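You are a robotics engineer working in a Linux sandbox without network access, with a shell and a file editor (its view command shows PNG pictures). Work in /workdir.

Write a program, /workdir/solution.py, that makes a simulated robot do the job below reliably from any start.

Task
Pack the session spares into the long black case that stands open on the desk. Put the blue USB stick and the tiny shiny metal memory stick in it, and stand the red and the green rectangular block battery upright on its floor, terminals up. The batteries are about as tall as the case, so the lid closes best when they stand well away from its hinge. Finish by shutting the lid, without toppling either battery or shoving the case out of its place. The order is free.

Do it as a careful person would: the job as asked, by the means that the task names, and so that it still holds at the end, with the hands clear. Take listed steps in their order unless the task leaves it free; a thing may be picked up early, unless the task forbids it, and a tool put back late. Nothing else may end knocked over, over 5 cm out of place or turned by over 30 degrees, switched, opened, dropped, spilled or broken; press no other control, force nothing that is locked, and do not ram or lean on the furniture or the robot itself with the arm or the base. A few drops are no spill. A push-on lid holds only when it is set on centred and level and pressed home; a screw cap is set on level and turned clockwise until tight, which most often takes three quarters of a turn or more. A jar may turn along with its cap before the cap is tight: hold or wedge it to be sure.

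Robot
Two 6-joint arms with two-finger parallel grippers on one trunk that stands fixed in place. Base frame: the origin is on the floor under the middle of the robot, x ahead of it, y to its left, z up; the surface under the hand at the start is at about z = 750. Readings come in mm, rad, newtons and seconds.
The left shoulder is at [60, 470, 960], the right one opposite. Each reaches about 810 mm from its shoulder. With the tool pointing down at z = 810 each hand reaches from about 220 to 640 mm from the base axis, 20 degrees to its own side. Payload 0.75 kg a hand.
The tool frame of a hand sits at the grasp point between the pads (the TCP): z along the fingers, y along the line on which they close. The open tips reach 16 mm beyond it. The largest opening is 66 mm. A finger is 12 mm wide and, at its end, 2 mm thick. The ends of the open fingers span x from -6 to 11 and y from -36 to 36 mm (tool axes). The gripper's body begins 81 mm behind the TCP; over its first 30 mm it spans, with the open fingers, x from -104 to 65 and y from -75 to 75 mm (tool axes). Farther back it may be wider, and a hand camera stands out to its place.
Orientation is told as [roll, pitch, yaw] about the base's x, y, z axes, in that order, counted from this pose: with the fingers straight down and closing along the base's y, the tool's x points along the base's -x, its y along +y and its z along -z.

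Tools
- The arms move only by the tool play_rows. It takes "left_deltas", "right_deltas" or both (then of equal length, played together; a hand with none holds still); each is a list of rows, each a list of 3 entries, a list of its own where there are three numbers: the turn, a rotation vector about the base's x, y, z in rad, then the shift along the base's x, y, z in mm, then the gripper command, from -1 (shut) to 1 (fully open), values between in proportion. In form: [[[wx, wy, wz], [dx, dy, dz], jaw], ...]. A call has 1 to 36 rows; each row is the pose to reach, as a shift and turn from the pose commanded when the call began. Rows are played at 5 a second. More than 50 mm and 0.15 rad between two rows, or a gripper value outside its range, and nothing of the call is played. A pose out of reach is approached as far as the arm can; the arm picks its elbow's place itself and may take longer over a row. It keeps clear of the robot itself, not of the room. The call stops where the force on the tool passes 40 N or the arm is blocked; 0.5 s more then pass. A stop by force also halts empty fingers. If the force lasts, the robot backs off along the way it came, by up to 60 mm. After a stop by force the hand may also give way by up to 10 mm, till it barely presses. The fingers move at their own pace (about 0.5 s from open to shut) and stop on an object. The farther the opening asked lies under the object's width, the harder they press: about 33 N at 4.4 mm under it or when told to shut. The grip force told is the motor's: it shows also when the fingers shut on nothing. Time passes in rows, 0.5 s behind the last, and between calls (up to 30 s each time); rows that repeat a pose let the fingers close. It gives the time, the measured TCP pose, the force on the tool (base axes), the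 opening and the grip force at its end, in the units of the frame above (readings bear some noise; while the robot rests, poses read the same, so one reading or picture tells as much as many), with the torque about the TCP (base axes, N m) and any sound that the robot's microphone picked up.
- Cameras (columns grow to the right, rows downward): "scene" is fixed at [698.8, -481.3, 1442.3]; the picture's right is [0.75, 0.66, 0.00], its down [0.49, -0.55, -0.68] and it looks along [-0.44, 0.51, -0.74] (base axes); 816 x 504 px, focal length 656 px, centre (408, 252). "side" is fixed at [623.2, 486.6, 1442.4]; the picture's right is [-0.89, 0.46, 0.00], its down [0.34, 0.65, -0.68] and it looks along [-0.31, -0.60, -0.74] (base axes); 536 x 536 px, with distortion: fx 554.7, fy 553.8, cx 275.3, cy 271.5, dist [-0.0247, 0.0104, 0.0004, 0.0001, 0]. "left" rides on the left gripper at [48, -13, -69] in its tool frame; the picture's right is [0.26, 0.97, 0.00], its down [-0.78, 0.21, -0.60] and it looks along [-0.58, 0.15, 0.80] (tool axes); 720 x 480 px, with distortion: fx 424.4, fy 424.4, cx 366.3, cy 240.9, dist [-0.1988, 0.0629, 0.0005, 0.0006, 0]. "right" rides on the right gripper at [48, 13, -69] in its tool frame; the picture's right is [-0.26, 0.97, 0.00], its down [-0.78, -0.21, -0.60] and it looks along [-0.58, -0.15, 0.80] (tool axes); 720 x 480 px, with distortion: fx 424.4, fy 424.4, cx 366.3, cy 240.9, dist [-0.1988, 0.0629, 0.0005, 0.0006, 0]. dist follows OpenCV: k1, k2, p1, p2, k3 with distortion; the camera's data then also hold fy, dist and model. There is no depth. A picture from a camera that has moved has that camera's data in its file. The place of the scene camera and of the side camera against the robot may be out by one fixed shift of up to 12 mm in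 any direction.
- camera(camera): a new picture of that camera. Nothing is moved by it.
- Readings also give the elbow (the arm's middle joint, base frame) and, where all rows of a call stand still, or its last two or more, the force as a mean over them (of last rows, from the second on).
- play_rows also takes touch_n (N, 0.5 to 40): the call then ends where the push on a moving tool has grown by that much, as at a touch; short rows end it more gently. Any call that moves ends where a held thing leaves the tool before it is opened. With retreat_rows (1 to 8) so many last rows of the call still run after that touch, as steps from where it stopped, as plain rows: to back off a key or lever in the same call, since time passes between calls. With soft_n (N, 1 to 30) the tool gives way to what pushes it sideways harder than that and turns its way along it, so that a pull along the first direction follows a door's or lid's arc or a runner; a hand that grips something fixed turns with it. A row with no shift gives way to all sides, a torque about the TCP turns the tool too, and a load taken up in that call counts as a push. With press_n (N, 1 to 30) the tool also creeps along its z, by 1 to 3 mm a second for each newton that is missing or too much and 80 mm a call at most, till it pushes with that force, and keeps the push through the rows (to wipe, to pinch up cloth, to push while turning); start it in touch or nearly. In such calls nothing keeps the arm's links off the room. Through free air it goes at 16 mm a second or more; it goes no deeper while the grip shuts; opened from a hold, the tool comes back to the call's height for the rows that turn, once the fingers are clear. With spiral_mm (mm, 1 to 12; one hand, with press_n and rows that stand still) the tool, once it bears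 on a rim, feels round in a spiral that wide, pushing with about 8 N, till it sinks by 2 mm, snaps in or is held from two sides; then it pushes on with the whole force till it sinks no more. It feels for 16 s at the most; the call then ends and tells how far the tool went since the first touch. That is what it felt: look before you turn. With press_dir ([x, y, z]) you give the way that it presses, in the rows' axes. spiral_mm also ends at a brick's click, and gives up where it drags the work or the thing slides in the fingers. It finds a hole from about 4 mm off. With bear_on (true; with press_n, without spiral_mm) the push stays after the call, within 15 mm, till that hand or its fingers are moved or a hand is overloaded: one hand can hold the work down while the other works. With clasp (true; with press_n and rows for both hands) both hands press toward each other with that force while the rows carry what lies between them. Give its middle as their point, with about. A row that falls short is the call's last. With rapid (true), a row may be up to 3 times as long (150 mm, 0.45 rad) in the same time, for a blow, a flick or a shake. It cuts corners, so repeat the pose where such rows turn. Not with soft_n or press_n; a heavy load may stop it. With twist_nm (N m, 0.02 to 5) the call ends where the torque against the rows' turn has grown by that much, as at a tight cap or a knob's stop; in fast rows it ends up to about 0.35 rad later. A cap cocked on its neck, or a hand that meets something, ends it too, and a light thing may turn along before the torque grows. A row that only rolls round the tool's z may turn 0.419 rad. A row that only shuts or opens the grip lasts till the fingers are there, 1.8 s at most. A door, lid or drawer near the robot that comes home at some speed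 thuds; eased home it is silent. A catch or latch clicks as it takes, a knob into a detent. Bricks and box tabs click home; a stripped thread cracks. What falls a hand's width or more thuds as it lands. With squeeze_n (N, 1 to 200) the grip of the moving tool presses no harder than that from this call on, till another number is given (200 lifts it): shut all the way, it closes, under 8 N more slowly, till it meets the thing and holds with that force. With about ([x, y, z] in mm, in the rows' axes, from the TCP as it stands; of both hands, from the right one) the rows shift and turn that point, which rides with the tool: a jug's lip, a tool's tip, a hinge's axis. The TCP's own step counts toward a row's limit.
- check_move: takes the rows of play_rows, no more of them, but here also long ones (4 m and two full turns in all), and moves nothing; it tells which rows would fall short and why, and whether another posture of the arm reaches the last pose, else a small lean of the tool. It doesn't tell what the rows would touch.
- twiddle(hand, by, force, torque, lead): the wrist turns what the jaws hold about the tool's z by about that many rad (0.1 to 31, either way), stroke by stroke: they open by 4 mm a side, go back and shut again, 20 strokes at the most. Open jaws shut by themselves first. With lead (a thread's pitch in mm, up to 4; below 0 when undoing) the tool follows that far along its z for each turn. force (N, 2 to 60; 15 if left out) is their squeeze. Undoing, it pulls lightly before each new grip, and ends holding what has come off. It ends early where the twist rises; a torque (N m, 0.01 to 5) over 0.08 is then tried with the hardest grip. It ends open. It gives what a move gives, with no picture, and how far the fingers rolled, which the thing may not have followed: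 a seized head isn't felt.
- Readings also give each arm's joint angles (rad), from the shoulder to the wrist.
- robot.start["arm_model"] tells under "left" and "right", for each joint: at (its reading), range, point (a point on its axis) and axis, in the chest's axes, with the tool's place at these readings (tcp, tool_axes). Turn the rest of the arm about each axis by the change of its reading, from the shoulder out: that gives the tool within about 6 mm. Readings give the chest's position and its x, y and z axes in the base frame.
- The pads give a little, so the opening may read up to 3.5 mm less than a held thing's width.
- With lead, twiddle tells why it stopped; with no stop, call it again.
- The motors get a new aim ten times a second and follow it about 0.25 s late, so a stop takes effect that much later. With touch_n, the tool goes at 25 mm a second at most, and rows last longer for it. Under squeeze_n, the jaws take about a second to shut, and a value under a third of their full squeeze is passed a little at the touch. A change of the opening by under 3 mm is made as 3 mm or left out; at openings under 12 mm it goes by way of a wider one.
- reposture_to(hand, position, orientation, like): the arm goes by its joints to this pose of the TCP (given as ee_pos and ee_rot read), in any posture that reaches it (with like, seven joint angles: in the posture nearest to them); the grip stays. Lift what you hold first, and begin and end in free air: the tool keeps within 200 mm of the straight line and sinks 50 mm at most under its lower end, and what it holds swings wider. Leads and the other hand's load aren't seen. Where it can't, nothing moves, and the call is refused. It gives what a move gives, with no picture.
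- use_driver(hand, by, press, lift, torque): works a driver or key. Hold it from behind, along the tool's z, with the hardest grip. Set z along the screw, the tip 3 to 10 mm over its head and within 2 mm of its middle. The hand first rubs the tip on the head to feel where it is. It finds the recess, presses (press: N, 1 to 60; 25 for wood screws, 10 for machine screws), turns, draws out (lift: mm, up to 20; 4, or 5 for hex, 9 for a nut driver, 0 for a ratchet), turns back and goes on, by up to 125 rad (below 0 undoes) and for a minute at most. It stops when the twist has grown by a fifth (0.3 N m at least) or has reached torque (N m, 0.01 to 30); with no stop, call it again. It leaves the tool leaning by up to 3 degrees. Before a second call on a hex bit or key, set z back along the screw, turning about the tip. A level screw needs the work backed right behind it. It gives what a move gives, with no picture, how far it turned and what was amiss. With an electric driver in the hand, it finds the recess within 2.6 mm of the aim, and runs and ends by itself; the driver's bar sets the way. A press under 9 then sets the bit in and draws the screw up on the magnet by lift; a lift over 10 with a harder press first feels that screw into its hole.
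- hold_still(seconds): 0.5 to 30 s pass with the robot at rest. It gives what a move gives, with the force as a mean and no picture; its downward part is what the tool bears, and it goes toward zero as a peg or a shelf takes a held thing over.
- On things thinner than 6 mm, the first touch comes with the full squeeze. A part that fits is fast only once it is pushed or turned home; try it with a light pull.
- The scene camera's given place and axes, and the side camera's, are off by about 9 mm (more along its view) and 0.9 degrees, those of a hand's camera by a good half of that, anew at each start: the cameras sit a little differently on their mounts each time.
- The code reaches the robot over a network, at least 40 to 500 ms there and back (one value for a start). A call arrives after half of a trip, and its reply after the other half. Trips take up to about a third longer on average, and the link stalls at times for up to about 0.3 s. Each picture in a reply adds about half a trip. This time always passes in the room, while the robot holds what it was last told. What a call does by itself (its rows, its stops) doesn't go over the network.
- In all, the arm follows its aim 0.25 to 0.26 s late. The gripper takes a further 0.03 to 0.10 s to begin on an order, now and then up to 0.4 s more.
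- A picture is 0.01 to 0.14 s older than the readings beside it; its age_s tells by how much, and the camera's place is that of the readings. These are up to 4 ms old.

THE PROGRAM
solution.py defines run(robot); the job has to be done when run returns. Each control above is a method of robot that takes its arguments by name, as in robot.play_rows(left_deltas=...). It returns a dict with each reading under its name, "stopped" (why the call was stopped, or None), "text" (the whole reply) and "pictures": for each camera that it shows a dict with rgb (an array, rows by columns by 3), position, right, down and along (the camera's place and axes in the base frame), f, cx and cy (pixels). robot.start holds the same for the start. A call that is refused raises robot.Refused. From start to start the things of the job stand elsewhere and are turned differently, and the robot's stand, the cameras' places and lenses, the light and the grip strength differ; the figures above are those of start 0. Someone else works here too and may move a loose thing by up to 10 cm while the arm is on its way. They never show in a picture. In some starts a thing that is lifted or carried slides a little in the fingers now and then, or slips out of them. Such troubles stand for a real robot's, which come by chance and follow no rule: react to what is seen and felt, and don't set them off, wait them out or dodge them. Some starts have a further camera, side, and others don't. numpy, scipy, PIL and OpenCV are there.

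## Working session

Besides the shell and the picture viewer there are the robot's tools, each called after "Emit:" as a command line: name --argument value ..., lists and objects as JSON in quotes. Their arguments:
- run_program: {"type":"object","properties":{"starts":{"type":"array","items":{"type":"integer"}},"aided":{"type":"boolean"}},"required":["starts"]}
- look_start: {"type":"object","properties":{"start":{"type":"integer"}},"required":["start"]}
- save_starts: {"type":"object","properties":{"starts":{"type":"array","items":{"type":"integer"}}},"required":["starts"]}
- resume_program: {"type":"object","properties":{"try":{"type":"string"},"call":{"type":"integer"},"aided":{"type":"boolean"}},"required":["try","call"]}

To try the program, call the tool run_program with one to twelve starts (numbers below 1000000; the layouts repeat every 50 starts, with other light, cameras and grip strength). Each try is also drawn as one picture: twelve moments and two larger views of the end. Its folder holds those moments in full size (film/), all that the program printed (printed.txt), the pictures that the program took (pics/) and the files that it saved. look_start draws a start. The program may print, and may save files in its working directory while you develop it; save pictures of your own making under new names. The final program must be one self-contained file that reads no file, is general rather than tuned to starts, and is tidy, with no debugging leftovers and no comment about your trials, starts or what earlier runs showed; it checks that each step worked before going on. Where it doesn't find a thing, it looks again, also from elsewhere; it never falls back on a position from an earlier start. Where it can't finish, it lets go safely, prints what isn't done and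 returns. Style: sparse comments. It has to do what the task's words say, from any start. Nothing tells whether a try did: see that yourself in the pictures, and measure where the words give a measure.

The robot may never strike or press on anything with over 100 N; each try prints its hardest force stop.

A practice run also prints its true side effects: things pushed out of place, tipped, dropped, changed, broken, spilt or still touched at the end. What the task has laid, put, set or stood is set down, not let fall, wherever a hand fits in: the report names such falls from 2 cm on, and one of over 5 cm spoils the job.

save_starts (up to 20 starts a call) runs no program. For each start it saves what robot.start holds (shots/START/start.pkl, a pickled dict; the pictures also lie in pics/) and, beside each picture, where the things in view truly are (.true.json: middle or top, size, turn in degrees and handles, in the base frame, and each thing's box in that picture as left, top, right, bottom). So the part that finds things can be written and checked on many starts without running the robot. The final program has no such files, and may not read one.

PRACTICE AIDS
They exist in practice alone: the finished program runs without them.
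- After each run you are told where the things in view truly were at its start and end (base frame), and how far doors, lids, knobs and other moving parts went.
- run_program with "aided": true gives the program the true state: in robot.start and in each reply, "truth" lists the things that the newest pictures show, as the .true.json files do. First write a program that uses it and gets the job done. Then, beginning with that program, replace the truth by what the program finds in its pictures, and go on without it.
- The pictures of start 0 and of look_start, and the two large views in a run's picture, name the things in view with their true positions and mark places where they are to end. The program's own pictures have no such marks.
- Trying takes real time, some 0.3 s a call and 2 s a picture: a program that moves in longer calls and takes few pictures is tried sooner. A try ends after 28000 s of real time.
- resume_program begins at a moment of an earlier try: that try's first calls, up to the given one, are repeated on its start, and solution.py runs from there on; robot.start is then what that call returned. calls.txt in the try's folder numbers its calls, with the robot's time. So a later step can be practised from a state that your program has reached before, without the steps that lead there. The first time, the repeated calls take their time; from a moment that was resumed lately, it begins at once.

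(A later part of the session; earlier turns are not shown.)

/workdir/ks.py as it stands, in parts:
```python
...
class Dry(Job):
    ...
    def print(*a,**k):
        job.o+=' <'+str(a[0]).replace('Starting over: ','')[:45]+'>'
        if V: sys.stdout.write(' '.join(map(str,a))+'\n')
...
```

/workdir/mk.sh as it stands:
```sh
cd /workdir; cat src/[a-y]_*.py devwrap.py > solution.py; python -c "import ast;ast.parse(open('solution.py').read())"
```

View /workdir/dev/m.png

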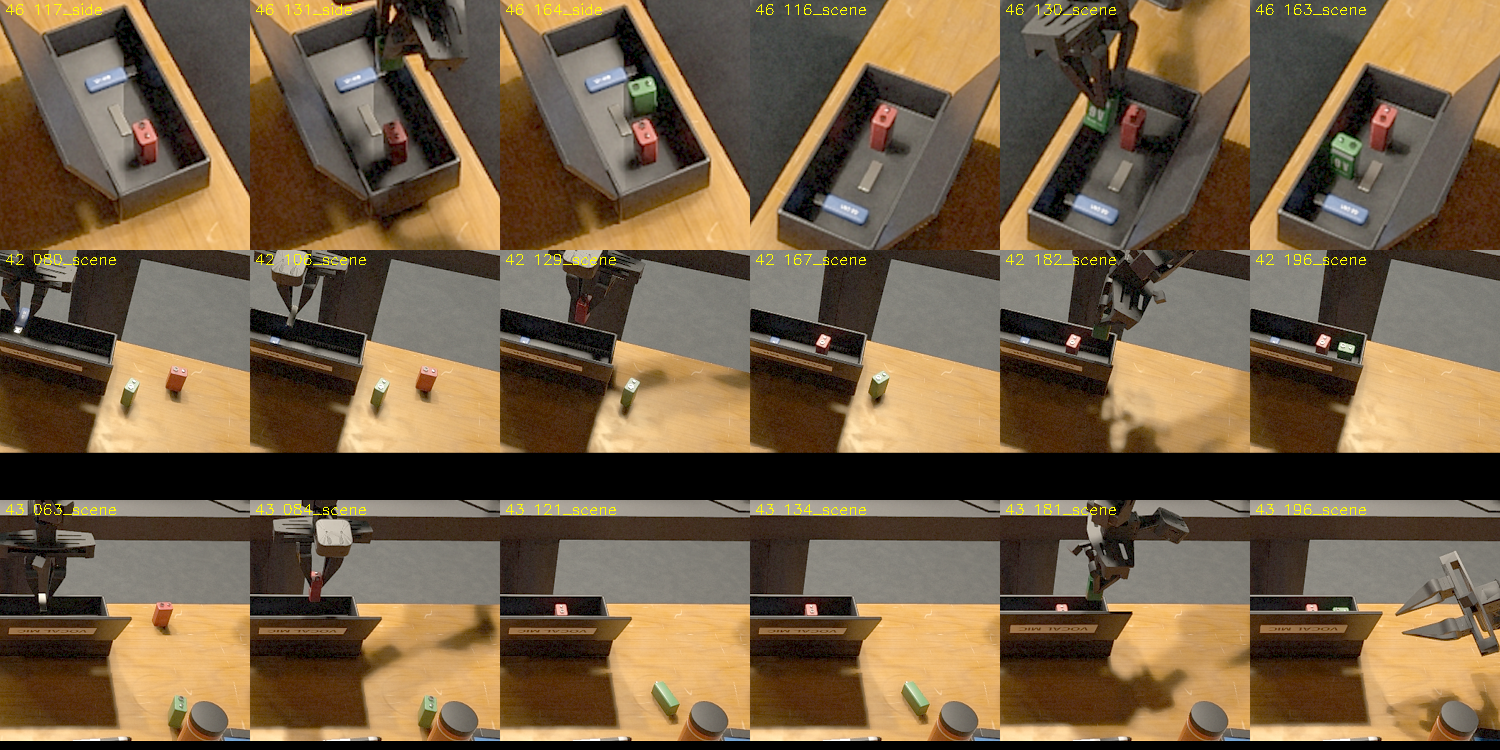

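Emit:
run_program --starts '[96,146,196,246,92,93,94,99]'

```text
start 96: the program ran to its end; ended at 415 s after 181 calls; force stops 0; side effects: none; picture: runs/041_start96/film.png
truly, at the start (base frame, mm): usb stick middle [399.0, -369.0, 754.0], turned -43.0 degrees; microphone case inside top [430.0, -50.0, 755.0], turned -90.0 degrees; memory stick middle [544.0, -229.0, 752.0], turned 18.0 degrees; block battery middle [462.0, 91.0, 774.0], turned 148.0 degrees; block battery middle [618.0, 102.0, 774.0], turned -1.0 degrees; microphone case lid middle [505.0, -50.0, 848.0], turned to 115.0 degrees (shut 0.0, open 115.0); microphone case middle [430.0, -50.0, 776.0], turned -90.0 degrees
truly, at the end (base frame, mm): microphone case lid middle [430.0, -50.0, 806.0], turned to 1.2 degrees (shut 0.0, open 115.0); microfibre cloth middle [521.0, -599.0, 753.0], its own corners [[355.0, -429.0, 753.0], [353.0, -753.0, 754.0], [676.0, -761.0, 753.0], [678.0, -438.0, 755.0]], 100% lying open; microphone case middle [432.0, -50.0, 776.0], turned -89.0 degrees; cassette middle [670.0, 370.0, 755.0], turned -86.0 degrees; mug middle [675.0, 520.0, 797.0], turned 50.0 degrees; cassette middle [655.0, 240.0, 755.0], turned -96.0 degrees; lid middle [680.0, 640.0, 960.0], turned -90.0 degrees
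truly, parts that move: microphone case lid turns from 0 (shut) to 115 (open) degrees: 115 at the start, 1.1 to 115 on the way, 1.2 at the end; tape stop key slides from 0 (shut) to 4 (open) mm: -0 at the start, -0 to -0 on the way, -0 at the end
Starting over: the green battery came down on something

start 146: the program ran to its end; ended at 347 s after 139 calls; force stops 0; side effects: none; picture: runs/041_start146/film.png
truly, at the start (base frame, mm): usb stick middle [399.0, -369.0, 754.0], turned -43.0 degrees; microphone case inside top [430.0, -50.0, 755.0], turned -90.0 degrees; memory stick middle [544.0, -229.0, 752.0], turned 18.0 degrees; block battery middle [462.0, 91.0, 774.0], turned 148.0 degrees; block battery middle [618.0, 102.0, 774.0], turned -1.0 degrees; microphone case lid middle [505.0, -50.0, 848.0], turned to 115.0 degrees (shut 0.0, open 115.0); microphone case middle [430.0, -50.0, 776.0], turned -90.0 degrees; percussion shaker middle [665.0, 135.0, 805.0], turned -90.0 degrees; touch stylus middle [640.0, 0.0, 754.0], turned -85.0 degrees; cassette middle [655.0, 240.0, 755.0], turned -96.0 degrees; yellow patch lead middle [730.0, -214.0, 769.0]; red patch lead middle [738.0, -137.0, 769.0]
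truly, at the end (base frame, mm): microphone case lid middle [429.0, -49.0, 806.0], turned to 1.2 degrees (shut 0.0, open 115.0); microfibre cloth middle [521.0, -599.0, 753.0], its own corners [[355.0, -429.0, 753.0], [353.0, -753.0, 754.0], [676.0, -761.0, 753.0], [678.0, -438.0, 755.0]], 100% lying open; microphone case middle [431.0, -49.0, 776.0], turned -90.0 degrees; cassette middle [670.0, 370.0, 755.0], turned -86.0 degrees; mug middle [675.0, 520.0, 797.0], turned 50.0 degrees; cassette middle [655.0, 240.0, 755.0], turned -96.0 degrees
truly, parts that move: microphone case lid turns from 0 (shut) to 115 (open) degrees: 115 at the start, 1.1 to 115 on the way, 1.2 at the end

start 196: the program ran to its end; ended at 303 s after 114 calls; force stops 0; side effects: none; picture: runs/041_start196/film.png
truly, at the start (base frame, mm): usb stick middle [399.0, -369.0, 754.0], turned -43.0 degrees; microphone case inside top [430.0, -50.0, 755.0], turned -90.0 degrees; memory stick middle [544.0, -229.0, 752.0], turned 18.0 degrees; block battery middle [462.0, 91.0, 774.0], turned 148.0 degrees; block battery middle [618.0, 102.0, 774.0], turned -1.0 degrees; microphone case lid middle [505.0, -50.0, 848.0], turned to 115.0 degrees (shut 0.0, open 115.0); microphone case middle [430.0, -50.0, 776.0], turned -90.0 degrees; percussion shaker middle [665.0, 135.0, 805.0], turned -90.0 degrees; touch stylus middle [640.0, -1.0, 754.0], turned -85.0 degrees; microfibre cloth middle [520.0, -599.0, 753.0], its own corners [[355.0, -430.0, 753.0], [353.0, -753.0, 754.0], [676.0, -761.0, 753.0], [678.0, -438.0, 755.0]], 100% lying open; yellow patch lead middle [730.0, -214.0, 769.0]; green patch lead middle [749.0, -316.0, 771.0]
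truly, at the end (base frame, mm): microphone case lid middle [428.0, -51.0, 806.0], turned to 1.1 degrees (shut 0.0, open 115.0); microfibre cloth middle [520.0, -599.0, 753.0], its own corners [[355.0, -430.0, 753.0], [353.0, -753.0, 754.0], [676.0, -761.0, 753.0], [678.0, -438.0, 755.0]], 100% lying open; microphone case middle [430.0, -51.0, 776.0], turned -90.0 degrees; cassette middle [670.0, 370.0, 755.0], turned -86.0 degrees; mug middle [675.0, 520.0, 797.0], turned 50.0 degrees; cassette middle [655.0, 240.0, 755.0], turned -96.0 degrees
truly, parts that move: microphone case lid turns from 0 (shut) to 115 (open) degrees: 115 at the start, 1 to 115 on the way, 1.1 at the end

start 246: the program ran to its end; ended at 900 s after 361 calls; force stops 0; side effects: block battery tipped; block battery tipped; picture: runs/041_start246/film.png
truly, at the start (base frame, mm): usb stick middle [399.0, -369.0, 754.0], turned -43.0 degrees; microphone case inside top [430.0, -50.0, 755.0], turned -90.0 degrees; memory stick middle [544.0, -229.0, 752.0], turned 18.0 degrees; block battery middle [462.0, 91.0, 774.0], turned 148.0 degrees; block battery middle [618.0, 102.0, 774.0], turned -1.0 degrees; microphone case lid middle [505.0, -50.0, 848.0], turned to 115.0 degrees (shut 0.0, open 115.0); microphone case middle [430.0, -50.0, 776.0], turned -90.0 degrees; percussion shaker middle [665.0, 135.0, 805.0], turned -90.0 degrees; touch stylus middle [640.0, -1.0, 754.0], turned -85.0 degrees; cassette middle [655.0, 240.0, 755.0], turned -96.0 degrees; yellow patch lead middle [730.0, -214.0, 769.0]
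truly, at the end (base frame, mm): usb stick middle [428.0, -104.0, 759.0], turned -180.0 degrees; microphone case inside top [431.0, -49.0, 755.0], turned -90.0 degrees; memory stick middle [444.0, -51.0, 757.0], turned -96.0 degrees; block battery middle [422.0, 15.0, 768.0], turned 7.0 degrees; block battery middle [454.0, -72.0, 767.0], turned 161.0 degrees; microphone case lid middle [506.0, -49.0, 848.0], turned to 115.0 degrees (shut 0.0, open 115.0); microfibre cloth middle [520.0, -599.0, 753.0], its own corners [[355.0, -430.0, 753.0], [353.0, -753.0, 754.0], [676.0, -761.0, 753.0], [678.0, -438.0, 755.0]], 100% lying open; microphone case middle [431.0, -49.0, 776.0], turned -90.0 degrees; cassette middle [670.0, 370.0, 755.0], turned -86.0 degrees; mug middle [675.0, 520.0, 797.0], turned 50.0 degrees; cassette middle [655.0, 240.0, 755.0], turned -96.0 degrees
truly, parts that move: microphone case lid turns from 0 (shut) to 115 (open) degrees: 115 at the start, 5.3 to 115 on the way, 115 at the end; lead test button slides from 0 (shut) to 2 (open) mm: -0 at the start, -0 to -0 on the way, -0 at the end
Starting over: the red battery does not stand where it was put
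Starting over: the red battery came down on something
Starting over: the red battery came down on something
Starting over: the red battery came down on something
Starting over: the red battery came down on something
Starting over: the red battery does not stand where it was put
Starting over: the lid has fallen shut
Not done: the red battery is not packed.
Not done: the lid is not shut.

start 92: the program ran to its end; ended at 351 s after 138 calls; force stops 0; side effects: none; picture: runs/041_start92/film.png
truly, at the start (base frame, mm): usb stick middle [420.0, -347.0, 754.0], turned -65.0 degrees; microphone case inside top [480.0, -50.0, 755.0], turned -90.0 degrees; memory stick middle [667.0, -324.0, 752.0], turned 23.0 degrees; block battery middle [472.0, 169.0, 774.0], turned -89.0 degrees; block battery middle [524.0, 98.0, 774.0], turned -18.0 degrees; microphone case lid middle [555.0, -50.0, 848.0], turned to 115.0 degrees (shut 0.0, open 115.0); microphone case middle [480.0, -50.0, 776.0], turned -90.0 degrees; percussion shaker middle [715.0, 135.0, 805.0], turned -90.0 degrees
truly, at the end (base frame, mm): microphone case lid middle [478.0, -48.0, 806.0], turned to 1.2 degrees (shut 0.0, open 115.0); microfibre cloth middle [570.0, -599.0, 753.0], its own corners [[405.0, -430.0, 753.0], [403.0, -753.0, 754.0], [726.0, -761.0, 753.0], [728.0, -438.0, 755.0]], 100% lying open; microphone case middle [480.0, -48.0, 776.0], turned -89.0 degrees
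truly, parts that move: microphone case lid turns from 0 (shut) to 115 (open) degrees: 115 at the start, 1.2 to 115 on the way, 1.2 at the end; headphone level knob turns from 0 (shut) to 270 (open) degrees: 0 at the start, 0 to 0 on the way, 0 at the end

start 93: the program ran to its end; ended at 298 s after 118 calls; force stops 0; side effects: none; picture: runs/041_start93/film.png
truly, at the start (base frame, mm): usb stick middle [473.0, -340.0, 754.0], turned 132.0 degrees; microphone case inside top [430.0, 0.0, 755.0], turned -90.0 degrees; memory stick middle [515.0, -271.0, 752.0], turned -34.0 degrees; block battery middle [400.0, 216.0, 774.0], turned -87.0 degrees; block battery middle [601.0, 184.0, 774.0], turned 165.0 degrees; microphone case lid middle [505.0, 0.0, 848.0], turned to 115.0 degrees (shut 0.0, open 115.0); microphone case middle [430.0, 0.0, 776.0], turned -90.0 degrees; percussion shaker middle [665.0, 185.0, 805.0], turned -90.0 degrees; touch stylus middle [640.0, 49.0, 754.0], turned -85.0 degrees; cassette middle [655.0, 290.0, 755.0], turned -96.0 degrees
truly, at the end (base frame, mm): microphone case lid middle [428.0, -1.0, 806.0], turned to 1.1 degrees (shut 0.0, open 115.0); microfibre cloth middle [520.0, -549.0, 753.0], its own corners [[355.0, -380.0, 753.0], [353.0, -703.0, 754.0], [676.0, -711.0, 753.0], [678.0, -388.0, 755.0]], 100% lying open; cassette middle [655.0, 290.0, 755.0], turned -96.0 degrees; cassette middle [670.0, 420.0, 755.0], turned -86.0 degrees; mug middle [675.0, 570.0, 797.0], turned 50.0 degrees; percussion shaker middle [665.0, 185.0, 805.0], turned -90.0 degrees; microphone case middle [430.0, -1.0, 776.0], turned -90.0 degrees
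truly, parts that move: microphone case lid turns from 0 (shut) to 115 (open) degrees: 115 at the start, 1 to 115 on the way, 1.1 at the end; headphone level knob turns from 0 (shut) to 270 (open) degrees: 0 at the start, 0 to 0 on the way, 0 at the end

start 94: the program ran to its end; ended at 881 s after 295 calls; force stops 0; side effects: none; picture: runs/041_start94/film.png
truly, at the start (base frame, mm): usb stick middle [416.0, -180.0, 754.0], turned 148.0 degrees; microphone case inside top [430.0, 0.0, 755.0], turned -90.0 degrees; memory stick middle [599.0, -92.0, 752.0], turned 9.0 degrees; block battery middle [481.0, 207.0, 774.0], turned 24.0 degrees; block battery middle [581.0, 120.0, 774.0], turned 67.0 degrees; microphone case lid middle [505.0, 0.0, 848.0], turned to 115.0 degrees (shut 0.0, open 115.0); microphone case middle [430.0, 0.0, 776.0], turned -90.0 degrees; percussion shaker middle [665.0, 185.0, 805.0], turned -90.0 degrees; cassette middle [655.0, 290.0, 755.0], turned -96.0 degrees; touch stylus middle [640.0, 50.0, 754.0], turned -85.0 degrees
truly, at the end (base frame, mm): microphone case lid middle [440.0, -10.0, 806.0], turned to 1.2 degrees (shut 0.0, open 115.0); microfibre cloth middle [521.0, -549.0, 753.0], its own corners [[355.0, -379.0, 753.0], [353.0, -703.0, 754.0], [676.0, -711.0, 753.0], [678.0, -388.0, 755.0]], 100% lying open; cassette middle [655.0, 290.0, 755.0], turned -96.0 degrees; cassette middle [670.0, 420.0, 755.0], turned -86.0 degrees; mug middle [675.0, 570.0, 797.0], turned 50.0 degrees; percussion shaker middle [665.0, 185.0, 805.0], turned -90.0 degrees; microphone case middle [442.0, -10.0, 776.0], turned -93.0 degrees
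truly, parts that move: microphone case lid turns from 0 (shut) to 115 (open) degrees: 115 at the start, 1.1 to 115 on the way, 1.2 at the end
Starting over: the memory stick is not where it was
Starting over: the memory stick is not where it was
Starting over: the memory stick was missed

start 99: the program ran to its end; ended at 328 s after 121 calls; force stops 0; side effects: none; picture: runs/041_start99/film.png
truly, at the start (base frame, mm): usb stick middle [466.0, -341.0, 754.0], turned -158.0 degrees; microphone case inside top [480.0, 0.0, 755.0], turned -90.0 degrees; memory stick middle [465.0, -242.0, 752.0], turned 47.0 degrees; block battery middle [465.0, 207.0, 774.0], turned -116.0 degrees; block battery middle [625.0, 223.0, 774.0], turned 9.0 degrees; microphone case lid middle [555.0, 0.0, 848.0], turned to 115.0 degrees (shut 0.0, open 115.0); microphone case middle [480.0, 0.0, 776.0], turned -90.0 degrees; percussion shaker middle [715.0, 185.0, 805.0], turned -90.0 degrees
truly, at the end (base frame, mm): microphone case lid middle [478.0, -1.0, 806.0], turned to 1.1 degrees (shut 0.0, open 115.0); microfibre cloth middle [571.0, -549.0, 753.0], its own corners [[405.0, -379.0, 753.0], [403.0, -703.0, 754.0], [726.0, -711.0, 753.0], [728.0, -388.0, 755.0]], 100% lying open
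truly, parts that move: microphone case lid turns from 0 (shut) to 115 (open) degrees: 115 at the start, 1.1 to 115 on the way, 1.1 at the end; tape stop key slides from 0 (shut) to 4 (open) mm: -0 at the start, -0 to -0 on the way, -0 at the end; tape play key slides from 0 (shut) to 4 (open) mm: -0 at the start, -0 to -0 on the way, -0 at the end
```

```bash
cd /workdir && ls runs/041_start246/pics/*.png | xargs -n1 basename | sed 's/.png//;s/_left/L/;s/_right/R/;s/_scene/C/;s/_side/S/' | tr '\n' ' '
```

```text
000L 000R 000C 000S 002L 003R 006L 007R 009L 010R 013L 014R 017L 018R 019C 020S 023R 026R 046C 047S 058R 062R 079C 080S 089L 093L 100C 101S 112C 113S 119L 122L 136C 137S 146R 150L 154R 157L 158R 160L 161R 164L 165R 167L 168R 170L 171R 172C 173S 175R 177R 181R 184R 193C 194S 206L 207R 209L 210R 212L 213R 215L 216R 219L 220R 221C 222S 224R 227R 230R 237C 238S 251L 252R 254L 255R 257L 258R 260L 261R 263L 264R 265C 266S 268R 271R 274R 281C 282S 292L 293R 296L 297R 299L 300R 302L 303R 305L 306R 307C 308S 310R 313R 316R 325C 326S 336L 337R 339L 340R 343L 344R 346L 347R 349L 350R 351C 352S 354R 357R 360R 370C 371S 378L 380L 384R 388L 389R 391L 392R 394L 395R 397L 398R 400L 401R 402C 403S 
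```

View /workdir/runs/041_start246/film.png

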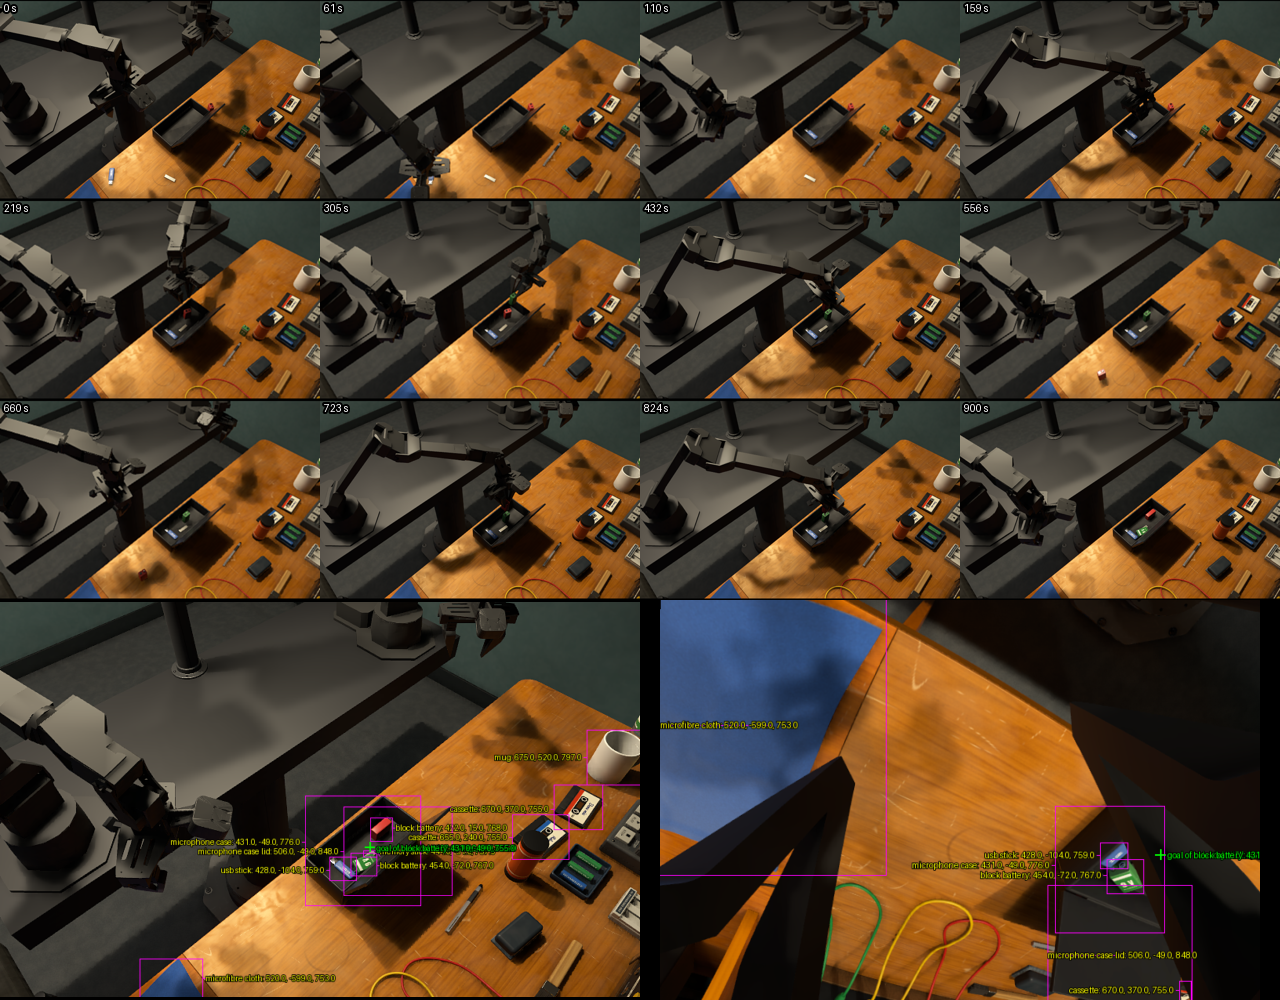

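```bash
cd /workdir && python - <<'E'
import cv2,json,numpy as np,glob
def crop(f,p,w=260,n=240):
    j=json.load(open(f[:-3]+'json')); im=cv2.imread(f); v=np.array(p)-j['position']
    u=np.array([v@j['right'],v@j['down']])/(v@j['along'])*j['f']+[j['cx'],j['cy']]; k=n/(w*j['f']/np.linalg.norm(v))
    b=cv2.warpAffine(im,np.array([[k,0,n/2-k*u[0]],[0,k,n/2-k*u[1]]]),(n,n),flags=cv2.INTER_CUBIC); b=(255*(b/255.)**.5).astype(np.uint8)
    cv2.putText(b,f.split('/')[-1][:-4],(4,14),0,.5,(0,255,255)); return b
g=lambda i:glob.glob(f'runs/041_start246/pics/{i:03d}_*.png')[0]
def hand(i):
    im=cv2.resize(cv2.imread(g(i)),(360,240),interpolation=cv2.INTER_AREA); im=(255*(im/255.)**.6).astype(np.uint8); cv2.putText(im,str(i),(4,14),0,.5,(0,255,255)); return im
rows=[np.hstack([crop(g(i),[430,-30,790]) for i in (112,136,172,193,221,237)]),np.hstack([hand(i) for i in (146,150,154,175)]),np.hstack([hand(i) for i in (177,181,184,230)])]
cv2.imwrite('dev/m.png',np.vstack(rows))
E
```

```text
(no output)
```

View /workdir/dev/m.png

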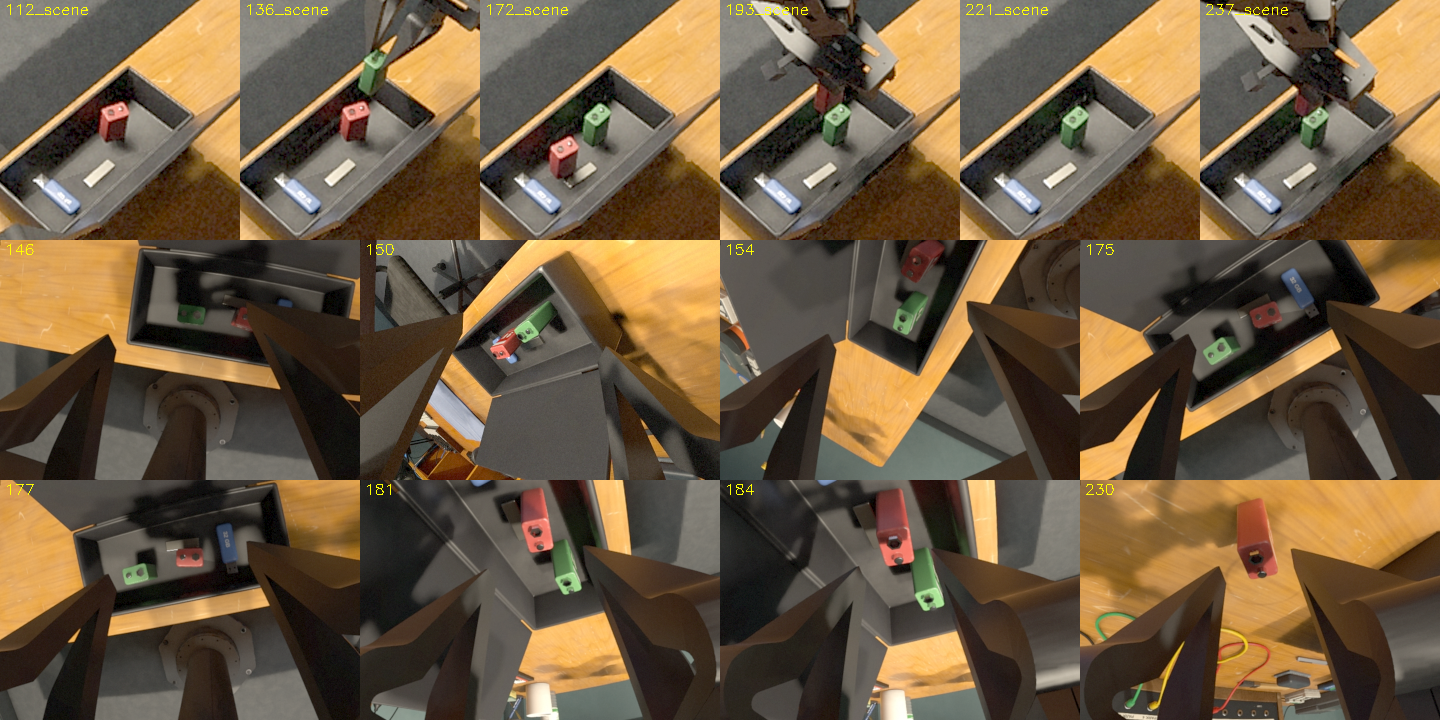

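```bash
cd /workdir && cat > p2c.py <<'E'
"""p2c.py rundir from to: calls with picture numbers"""
import sys,glob
d=glob.glob('runs/'+sys.argv[1])[0]
P=[p.split('/')[-1][:-4] for p in sorted(glob.glob(d+'/pics/*.png')) if '/000_' not in p]
for l in open(d+'/calls.txt'):
    w=l.split()
    if not w[0].isdigit(): continue
    p=P.pop(0) if w[-1]=='camera' else ''
    if int(sys.argv[2])<=int(w[0])<=int(sys.argv[3]): print(w[0],w[1],p,end=' | ')
E
python p2c.py 041_start246 85 130
cat > probe.py <<'E'
def run(robot):
    s=robot.start
    for h in ('left','right'): print(h,*[s[h+k] for k in ('_ee_pos','_ee_rot','_contact_force','_finger_gap')])
    print(s.get('stopped'))
    for c in ('scene','left','right'): r=robot.camera(camera=c)
E
cp probe.py solution.py
```

```text
85 234.0  | 86 235.4  | 87 236.7  | 88 238.0  | 89 238.4 112_scene | 90 239.1 113_side | 91 241.8  | 92 250.1  | 93 254.0  | 94 258.1  | 95 258.6 119_left | 96 262.8  | 97 264.5  | 98 264.9 122_left | 99 267.9  | 100 270.5  | 101 273.8  | 102 276.4  | 103 284.5  | 104 289.0  | 105 292.6  | 106 298.9  | 107 304.5  | 108 305.9  | 109 306.2 136_scene | 110 306.9 137_side | 111 310.8  | 112 312.1  | 113 314.9  | 114 318.2  | 115 322.2  | 116 328.3  | 117 329.9  | 118 330.3 146_right | 119 337.0  | 120 340.5  | 121 342.1  | 122 342.5 150_left | 123 346.5  | 124 350.2  | 125 350.6 154_right | 126 354.9  | 127 357.7  | 128 358.1 157_left | 129 359.0 158_right | 130 363.5  | 
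```

Emit:
resume_program --try "041_start246" --call 108

```text
start 246: the program ran to its end; ended at 308 s after 3 calls; force stops 0; side effects: block battery is still touched; picture: runs/042_start246/film.png
truly, at the start (base frame, mm): usb stick middle [399.0, -369.0, 754.0], turned -43.0 degrees; microphone case inside top [430.0, -50.0, 755.0], turned -90.0 degrees; memory stick middle [544.0, -229.0, 752.0], turned 18.0 degrees; block battery middle [462.0, 91.0, 774.0], turned 148.0 degrees; block battery middle [618.0, 102.0, 774.0], turned -1.0 degrees; microphone case lid middle [505.0, -50.0, 848.0], turned to 115.0 degrees (shut 0.0, open 115.0); microphone case middle [430.0, -50.0, 776.0], turned -90.0 degrees; percussion shaker middle [665.0, 135.0, 805.0], turned -90.0 degrees; touch stylus middle [640.0, -1.0, 754.0], turned -85.0 degrees; cassette middle [655.0, 240.0, 755.0], turned -96.0 degrees; yellow patch lead middle [730.0, -214.0, 769.0]
truly, at the end (base frame, mm): usb stick middle [427.0, -102.0, 759.0], turned 180.0 degrees; microphone case inside top [430.0, -49.0, 755.0], turned -90.0 degrees; memory stick middle [441.0, -49.0, 757.0], turned -90.0 degrees; block battery middle [415.0, 2.0, 779.0], turned -112.0 degrees; block battery middle [416.0, 23.0, 853.0], turned -90.0 degrees; microphone case lid middle [505.0, -49.0, 848.0], turned to 114.3 degrees (shut 0.0, open 115.0); microphone case middle [430.0, -49.0, 776.0], turned -90.0 degrees; touch stylus middle [640.0, -1.0, 754.0], turned -85.0 degrees; percussion shaker middle [665.0, 135.0, 805.0], turned -90.0 degrees; screen cleaning pad middle [735.0, 20.0, 764.0], turned -98.0 degrees; cassette middle [655.0, 240.0, 755.0], turned -96.0 degrees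; microfibre cloth middle [520.0, -599.0, 753.0], its own corners [[355.0, -430.0, 753.0], [353.0, -753.0, 754.0], [676.0, -761.0, 753.0], [678.0, -438.0, 755.0]], 100% lying open; red patch lead middle [738.0, -137.0, 769.0]; rechargeable battery middle [750.0, 189.0, 761.0], turned 0.0 degrees; rechargeable battery middle [750.0, 218.0, 761.0], turned 0.0 degrees; battery tray middle [750.0, 220.0, 758.0], turned -90.0 degrees
truly, parts that move: microphone case lid turns from 0 (shut) to 115 (open) degrees: 115 at the start, 5.3 to 115 on the way, 114.3 at the end
left [419.8, 30.4, 883.6] [-0.003, -0.655, -1.56] [-15.3, 12.3, -0.5] 16.6
right [323.1, -377.5, 968.1] [-0.002, -0.021, 0.763] [8.6, 2.3, -2.3] 27.8
None
```

Emit:
resume_program --try "041_start246" --call 111

```text
start 246: the program ran to its end; ended at 313 s after 3 calls; force stops 0; side effects: block battery is still touched; picture: runs/043_start246/film.png
truly, at the start (base frame, mm): usb stick middle [399.0, -369.0, 754.0], turned -43.0 degrees; microphone case inside top [430.0, -50.0, 755.0], turned -90.0 degrees; memory stick middle [544.0, -229.0, 752.0], turned 18.0 degrees; block battery middle [462.0, 91.0, 774.0], turned 148.0 degrees; block battery middle [618.0, 102.0, 774.0], turned -1.0 degrees; microphone case lid middle [505.0, -50.0, 848.0], turned to 115.0 degrees (shut 0.0, open 115.0); microphone case middle [430.0, -50.0, 776.0], turned -90.0 degrees; percussion shaker middle [665.0, 135.0, 805.0], turned -90.0 degrees; touch stylus middle [640.0, -1.0, 754.0], turned -85.0 degrees; cassette middle [655.0, 240.0, 755.0], turned -96.0 degrees; yellow patch lead middle [730.0, -214.0, 769.0]
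truly, at the end (base frame, mm): usb stick middle [427.0, -102.0, 759.0], turned 180.0 degrees; microphone case inside top [430.0, -49.0, 755.0], turned -90.0 degrees; memory stick middle [444.0, -51.0, 757.0], turned -96.0 degrees; block battery middle [424.0, -59.0, 779.0], turned -101.0 degrees; block battery middle [418.0, 17.0, 782.0], turned -90.0 degrees; microphone case lid middle [505.0, -49.0, 848.0], turned to 114.5 degrees (shut 0.0, open 115.0); microphone case middle [430.0, -49.0, 776.0], turned -90.0 degrees; touch stylus middle [640.0, -1.0, 754.0], turned -85.0 degrees; percussion shaker middle [665.0, 135.0, 805.0], turned -90.0 degrees; screen cleaning pad middle [735.0, 20.0, 764.0], turned -98.0 degrees; cassette middle [655.0, 240.0, 755.0], turned -96.0 degrees; red patch lead middle [738.0, -137.0, 769.0]; microfibre cloth middle [520.0, -599.0, 753.0], its own corners [[355.0, -430.0, 753.0], [353.0, -753.0, 754.0], [676.0, -761.0, 753.0], [678.0, -438.0, 755.0]], 100% lying open; rechargeable battery middle [750.0, 189.0, 761.0], turned 0.0 degrees; rechargeable battery middle [750.0, 218.0, 761.0], turned 0.0 degrees; battery tray middle [750.0, 220.0, 758.0], turned -90.0 degrees
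truly, parts that move: microphone case lid turns from 0 (shut) to 115 (open) degrees: 115 at the start, 114.3 to 115 on the way, 114.5 at the end
left [422.4, 30.3, 810.3] [0.005, -0.662, -1.555] [-4.8, 6.2, 10.5] 16.6
right [322.8, -377.5, 968.4] [-0.003, -0.023, 0.763] [7.3, 2.0, -2.2] 27.8
None
```

```bash
cd /workdir && sh mk.sh
```

```text
(no output)
```

Emit:
run_program --starts '[246,46]' --aided true

```text
start 246: the program ran to its end; ended at 462 s after 173 calls; force stops 0; side effects: none; picture: runs/044_start246/film.png
truly, at the start (base frame, mm): usb stick middle [399.0, -369.0, 754.0], turned -43.0 degrees; microphone case inside top [430.0, -50.0, 755.0], turned -90.0 degrees; memory stick middle [544.0, -229.0, 752.0], turned 18.0 degrees; block battery middle [462.0, 91.0, 774.0], turned 148.0 degrees; block battery middle [618.0, 102.0, 774.0], turned -1.0 degrees; microphone case lid middle [505.0, -50.0, 848.0], turned to 115.0 degrees (shut 0.0, open 115.0); microphone case middle [430.0, -50.0, 776.0], turned -90.0 degrees; percussion shaker middle [665.0, 135.0, 805.0], turned -90.0 degrees; touch stylus middle [640.0, -1.0, 754.0], turned -85.0 degrees; cassette middle [655.0, 240.0, 755.0], turned -96.0 degrees; yellow patch lead middle [730.0, -214.0, 769.0]
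truly, at the end (base frame, mm): microphone case lid middle [431.0, -54.0, 806.0], turned to 1.1 degrees (shut 0.0, open 115.0); microfibre cloth middle [520.0, -599.0, 753.0], its own corners [[355.0, -430.0, 753.0], [353.0, -753.0, 754.0], [676.0, -761.0, 753.0], [678.0, -438.0, 755.0]], 100% lying open; microphone case middle [433.0, -54.0, 776.0], turned -89.0 degrees; cassette middle [670.0, 370.0, 755.0], turned -86.0 degrees; mug middle [675.0, 520.0, 797.0], turned 50.0 degrees; cassette middle [655.0, 240.0, 755.0], turned -96.0 degrees
truly, parts that move: microphone case lid turns from 0 (shut) to 115 (open) degrees: 115 at the start, 1 to 115 on the way, 1.1 at the end
Starting over: the green battery came down on something

start 46: the program ran to its end; ended at 321 s after 124 calls; force stops 0; side effects: none; picture: runs/044_start46/film.png
truly, at the start (base frame, mm): usb stick middle [399.0, -369.0, 754.0], turned -43.0 degrees; microphone case inside top [430.0, -50.0, 755.0], turned -90.0 degrees; memory stick middle [544.0, -229.0, 752.0], turned 18.0 degrees; block battery middle [462.0, 91.0, 774.0], turned 148.0 degrees; block battery middle [618.0, 102.0, 774.0], turned -1.0 degrees; microphone case lid middle [505.0, -50.0, 848.0], turned to 115.0 degrees (shut 0.0, open 115.0); microphone case middle [430.0, -50.0, 776.0], turned -90.0 degrees
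truly, at the end (base frame, mm): microphone case lid middle [431.0, -48.0, 809.0], turned to 3.9 degrees (shut 0.0, open 115.0); microfibre cloth middle [520.0, -599.0, 753.0], its own corners [[355.0, -430.0, 753.0], [353.0, -753.0, 754.0], [676.0, -761.0, 753.0], [678.0, -438.0, 755.0]], 100% lying open; microphone case middle [433.0, -48.0, 776.0], turned -89.0 degrees; cassette middle [670.0, 370.0, 755.0], turned -86.0 degrees; mug middle [675.0, 520.0, 797.0], turned 50.0 degrees; cassette middle [655.0, 240.0, 755.0], turned -96.0 degrees
truly, parts that move: microphone case lid turns from 0 (shut) to 115 (open) degrees: 115 at the start, 3.7 to 115 on the way, 3.9 at the end
```

```bash
cd /workdir && for s in 246 46; do echo == $s; awk '/choose the red/{f=1} f' runs/044_start$s/out.txt | cut -c1-140 | head -48; done
```

```text
== 246
 62 164s choose the red battery True 1.00 ((8.44 2.77 left False) (9.10 1.58 left True))
 64 173s confirm the red battery 0.66 0.75
 67 179s confirm the red battery 0.61 0.25
 69 184s at grasp [ 0.9 -0.7  0.3] 2.63 57.57
 70 186s      T block [ 33. 138. 774.] 148.00 0 true-est 
 70 186s gap 30.40 26.00
 71 190s      T block [ 32. 160. 831.] 149.00 1 true-est [ 0.9 -2.3  0.3]
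 72 195s      T block [-37.  45. 862.] -120.00 0 true-est [-1.5 -4.1 -0.3]
 73 196s      T block [-37.  45. 858.] -119.00 1 true-est [-1.  -4.7  0.3]
 75 196s watch 0.00 15076
 76 202s      T block [-10.  47. 779.] -119.00 1 true-est [-1.7 -4.2 -0.6]
 76 202s down [1.6 1.1 0.7] (-12.60 18.40 3.30) 5.62 30.40
 77 205s      T block [-10.  47. 779.] -119.00 0 true-est [-1.9 -4.  -0.1]
 77 205s put [-10.   50.1 779. ]
 79 212s choose the green battery True 1.00 ((20.47 5.21 left True))
 84 224s watch 0.00 14811
 86 235s      T (microphone case lid 31.80)
 87 239s      T (microphone case lid 5.80)
 88 243s      T (microphone case lid 5.20)
 89 243s confirm the green battery 0.91 2.15
 90 248s      T (microphone case lid 4.90)
 92 250s confirm the green battery 0.78 1.00
 94 255s at grasp [0.6 0.8 0.8] 4.45 34.00
 95 257s      T block [-10.  48. 779.] -119.00 0 true-est 
 95 257s      T block [188. 149. 775.] -2.00 8 true-est 
 95 257s gap 16.60 18.00
 96 261s      T block [147. 156. 820.] -2.00 8 true-est [ 2.  -5.8  2.1]
 97 263s      T block [ 53. 225. 857.] 28.00 9 true-est [ 2.4 -5.5 -1.3]
 98 271s      T usb s [ -5. -55. 759.] 180.00 0 true-est [ -54.8 -285.6 -101. ]
 98 271s      T memor [  7.  -3. 757.] -90.00 0 true-est [ -42.8 -233.6 -103. ]
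 98 271s      T block [-10.  47. 779.] -119.00 0 true-est [ -59.8 -183.6  -81. ]
 98 271s      T block [ 51. 224. 857.] 28.00 9 true-est [ 1.2 -6.6 -3. ]
 98 271s      T (microphone case lid 82.20)
 98 271s      T (431.00 -45.00 776.00 -90.00)
 99 276s      T block [ 51. 224. 858.] 28.00 9 true-est [ 1.6 -7.4 -2.4]
 99 276s      T (microphone case lid 113.00)
100 280s      T block [ 51. 224. 859.] 28.00 9 true-est [ 2.  -7.7 -1.8]
101 286s      T block [ 51. 224. 860.] 28.00 9 true-est [ 1.9 -7.6 -1.3]
102 290s      T block [ -6. -90. 858.] -39.00 10 true-est [  0.7 -10.5  -6.2]
103 292s      T block [ -6. -93. 853.] -39.00 11 true-est [  0.6 -10.3  -5.9]
104 293s      T block [ -4. -89. 849.] -39.00 10 true-est [  1.  -10.8  -4.8]
105 294s      T block [ -6. -88. 848.] -39.00 10 true-est [ -0.5 -10.6  -5.3]
107 294s watch 0.03 13688
108 299s      T usb s [ -5.  -54.9 759. ] -179.00 0 true-est [ -5.1  39.  -70.8]
108 299s      T memor [  6.9  -3.1 757. ] -89.00 0 true-est [  6.8  90.8 -72.8]
108 299s      T block [-10.2  48.2 779. ] -118.00 0 true-est [-10.3 142.2 -50.8]
108 299s      T block [ -2.7 -96.  825. ] -39.00 14 true-est [-2.8 -2.  -4.8]
108 299s      T (433.00 -53.00 776.00 -89.00)
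== 46
 57 142s choose the red battery True 1.00 ((8.46 2.77 left False) (9.06 1.59 left True))
 59 150s confirm the red battery 0.80 0.35
 62 156s confirm the red battery 0.67 0.25
 66 162s at grasp [-0.   0.4 -0.1] 2.64 57.57
 67 164s gap 30.20 26.00
 68 167s      T block [ 32. 165. 831.] 148.00 0 true-est [-2.1  0.7  0.2]
 69 172s      T block [-41.  50. 862.] -118.00 0 true-est [-1.1  0.4  0.3]
 70 173s      T block [-41.  50. 857.] -117.00 0 true-est [-0.8  0.9 -0.4]
 72 173s watch 0.00 13312
 73 178s      T block [-13.  52. 781.] -118.00 0 true-est [-1.2  1.  -0.2]
 73 178s down [2.1 0.9 2.3] (-9.30 12.60 3.50) 5.49 30.20
 74 180s      T block [-13.  52. 779.] -118.00 0 true-est [-1.   0.7 -2.1]
 74 180s put [-14.  50. 779.]
 76 187s choose the green battery True 1.00 ((19.50 5.72 left True))
 79 196s watch 0.00 13089
 81 206s      T block [-14.  52. 779.] -118.00 0 true-est 
 81 206s      T (microphone case lid 33.00)
 82 210s      T (microphone case lid 7.40)
 83 214s      T block [-13.  53. 779.] -118.00 0 true-est 
 83 214s      T (microphone case lid 6.70)
 84 214s confirm the green battery 0.67 3.34
 85 218s      T (microphone case lid 6.10)
 86 220s      T block [-14.  53. 779.] -118.00 0 true-est 
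 86 220s      T (microphone case lid 5.90)
 87 220s confirm the green battery 0.85 3.09
 88 223s      T (microphone case lid 5.70)
 88 223s at grasp [ 0.5  0.3 -0.3] 4.98 34.00
 89 225s      T block [188. 153. 775.] 4.00 9 true-est 
 89 225s      T (microphone case lid 5.60)
 89 225s gap 16.70 18.00
 90 228s      T block [151. 161. 820.] 2.00 9 true-est [ 3.4 -1.4 -2.9]
 90 228s      T (microphone case lid 5.30)
 91 230s      T block [ 55. 230. 857.] 32.00 9 true-est [ 3.3  1.4 -2.5]
 91 230s      T (microphone case lid 5.20)
 92 238s      T usb s [ -8. -51. 759.] -179.00 0 true-est [ -59.4 -280.5 -101.7]
 92 238s      T memor [  2.   1. 757.] -89.00 0 true-est [ -49.4 -228.5 -103.7]
 92 238s      T block [-14.  53. 779.] -118.00 0 true-est [ -65.4 -176.5  -81.7]
 92 238s      T block [ 53. 230. 858.] 32.00 9 true-est [ 1.6  0.5 -2.7]
 92 238s      T (microphone case lid 80.40)
 92 238s      T (432.00 -50.00 776.00 -90.00)
 93 242s      T (microphone case lid 111.00)
 94 246s      T block [ 53. 230. 859.] 32.00 9 true-est [ 2.6  0.6 -2.5]
 95 252s      T block [ 53. 230. 860.] 32.00 9 true-est [ 2.5  0.8 -2.5]
 96 256s      T block [-14.  -3. 858.] -10.00 9 true-est [ 1.7 -3.  -3.5]
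 97 257s      T block [-16.  -3. 855.] -9.00 9 true-est [ 2.1 -2.8 -2.7]
 99 257s watch 0.00 13046
100 261s      T memor [  3.   0. 757.] -89.00 1 true-est [ 20.8   2.7 -30.3]
100 261s      T block [-16.  -6. 784.] -10.00 9 true-est [ 1.8 -3.3 -3.3]
```

Emit:
save_starts --starts '[40,41,42,43,44,45,46,47,48,49]'

```text
shots/40: start.pkl, pics/000_scene.true.json, pics/000_right.true.json, pics/000_left.true.json, pics/000_side.true.json
shots/41: start.pkl, pics/000_scene.true.json, pics/000_right.true.json, pics/000_left.true.json, pics/000_side.true.json
shots/42: start.pkl, pics/000_scene.true.json, pics/000_right.true.json, pics/000_left.true.json, pics/000_side.true.json
shots/43: start.pkl, pics/000_scene.true.json, pics/000_right.true.json, pics/000_left.true.json, pics/000_side.true.json
shots/44: start.pkl, pics/000_scene.true.json, pics/000_right.true.json, pics/000_left.true.json, pics/000_side.true.json
shots/45: start.pkl, pics/000_scene.true.json, pics/000_right.true.json, pics/000_left.true.json, pics/000_side.true.json
shots/46: start.pkl, pics/000_scene.true.json, pics/000_right.true.json, pics/000_left.true.json, pics/000_side.true.json
shots/47: start.pkl, pics/000_scene.true.json, pics/000_right.true.json, pics/000_left.true.json, pics/000_side.true.json
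shots/48: start.pkl, pics/000_scene.true.json, pics/000_right.true.json, pics/000_left.true.json, pics/000_side.true.json
shots/49: start.pkl, pics/000_scene.true.json, pics/000_right.true.json, pics/000_left.true.json, pics/000_side.true.json
```

```bash
cd /workdir && cp final_v4.py solution.py && cp -r src src_bak41 && sed -n 20,80p dv.py | cut -c1-260; ls shots | tr '\n' ' '
```

```text
        if name.startswith('_'): raise AttributeError(name)
        def call(**kw):
            s.n+=1
            if s.n>=len(s.L) or s.n==s.stop or s.L[s.n][0]!=name or kw.get('camera')!=s.L[s.n][1].get('camera'): raise End(s.n)
            return s.L[s.n][2]
        return call
def truth_of(layout):
    T={}
    for f in glob.glob(f'/workdir/shots/{layout%50}/pics/*.true.json'):
        for t in json.load(open(f))['things']: T[(t['name'],tuple(t.get('centre',t.get('top'))))]=t
    return list(T.values())
RUNS=sorted(r.split('/')[-2] for r in glob.glob('/workdir/runs/00[89]_*/log2.pkl'))
def surveyed(run):
    f=f'/workdir/dev/rig_{run}.pkl'
    if os.path.exists(f): return pickle.load(open(f,'rb'))
    rig=Rig(Replay(run)); rig.survey(); rig.robot=None; pickle.dump(rig,open(f,'wb')); return rig
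def show(ims,n,name='m'):
    ims=[np.dstack([i]*3) if i.ndim==2 else i[...,::-1] for i in ims]
    ims=[np.clip(i,0,255).astype(np.uint8) for i in ims]
    while len(ims)%n: ims.append(ims[0]*0)
    cv2.imwrite(f'/workdir/dev/{name}.png',np.vstack([np.hstack(ims[k:k+n]) for k in range(0,len(ims),n)]))
def tbox(t,shrink=0): return np.array(t['centre'])+(CUBE*(np.array(t['size'])/2-shrink))@yawed(np.radians(t['yaw'])).T
def named(layout):
    T={}
    bats=[]
    for t in truth_of(layout):
        if t['name']=='block battery': bats.append(t)
        else: T[t['name']]=t
    T['bats']=bats
    return T
_s=surveyed
def surveyed(run):
    rig=_s(run)
    for v in rig.calibration.views: v.sort_colours()
    return rig
EDG=[(i,j) for i in range(8) for j in range(i) if np.abs(CUBE[i]-CUBE[j]).sum()==2]
def draw(v,boxes,im=None,col=(0,255,255),k=1):
    im=(v.rgb if im is None else im).copy()
    for b in boxes:
        c=b.corners()
        for i,j in EDG: cv2.polylines(im,[np.round((v.project(np.linspace(c[i],c[j],12))+.5)*k*8-4).astype(np.int32)],False,col,1,cv2.LINE_AA,3)
    return im
def crop(v,p,rad,size,boxes=(),paint=None,gamma=.6):
    u=v.project(np.array(p,float)); r=max(8,rad*v.focal[0]/np.linalg.norm(p-v.t)); k=size/2/r
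    im=(255*(v.rgb/255.)**gamma).astype(np.uint8) if paint is None else np.dstack([v.paints[paint]]*3)
    im=cv2.warpAffine(im,np.array([[k,0,size/2-k*u[0]],[0,k,size/2-k*u[1]]]),(size,size))
    for b in boxes:
        c=b.corners()
        for i,j in EDG: cv2.polylines(im,[np.round(np.clip((v.project(np.linspace(c[i],c[j],12))-u)*k+size/2,-3e3,3e3)*8).astype(np.int32)],False,(0,255,255),1,cv2.LINE_AA,3)
    return im
def true_scene(l):
    global _RIG
    if '_RIG' not in globals(): _RIG=_s('009_start1')
    T=named(l); sc=Scene(_RIG); c=T['microphone case']['centre']; sc.case=Case([c[0],c[1],0,LID_OPEN])
    for th,t in zip(sc.things,T['bats']+[T['usb stick'],T['memory stick']]): th.box=Box(t['centre'],th.size,yawed(np.radians(t['yaw'])))
    F=np.zeros((30,100,173),bool); x,y=np.meshgrid(np.arange(100)*6+183,np.arange(173)*6-517,indexing='ij')
    F[:19]|=np.hypot(x-c[0]-235,y-c[1]-185)<26; F[:2]|=x>c[0]+196
    sc.clutter=CELL*(ndimage.distance_transform_edt(~F)-.5); return sc
def say(*a): print(*a)
def replayed(run,stop):
    """run the run's own solution offline up to a call; returns its namespace and job"""
0 1 10 11 12 13 14 15 16 17 18 19 2 20 21 22 23 24 25 26 27 28 29 3 30 31 32 33 34 35 36 37 38 39 4 40 41 42 43 44 45 46 47 48 49 5 6 7 8 9 
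```

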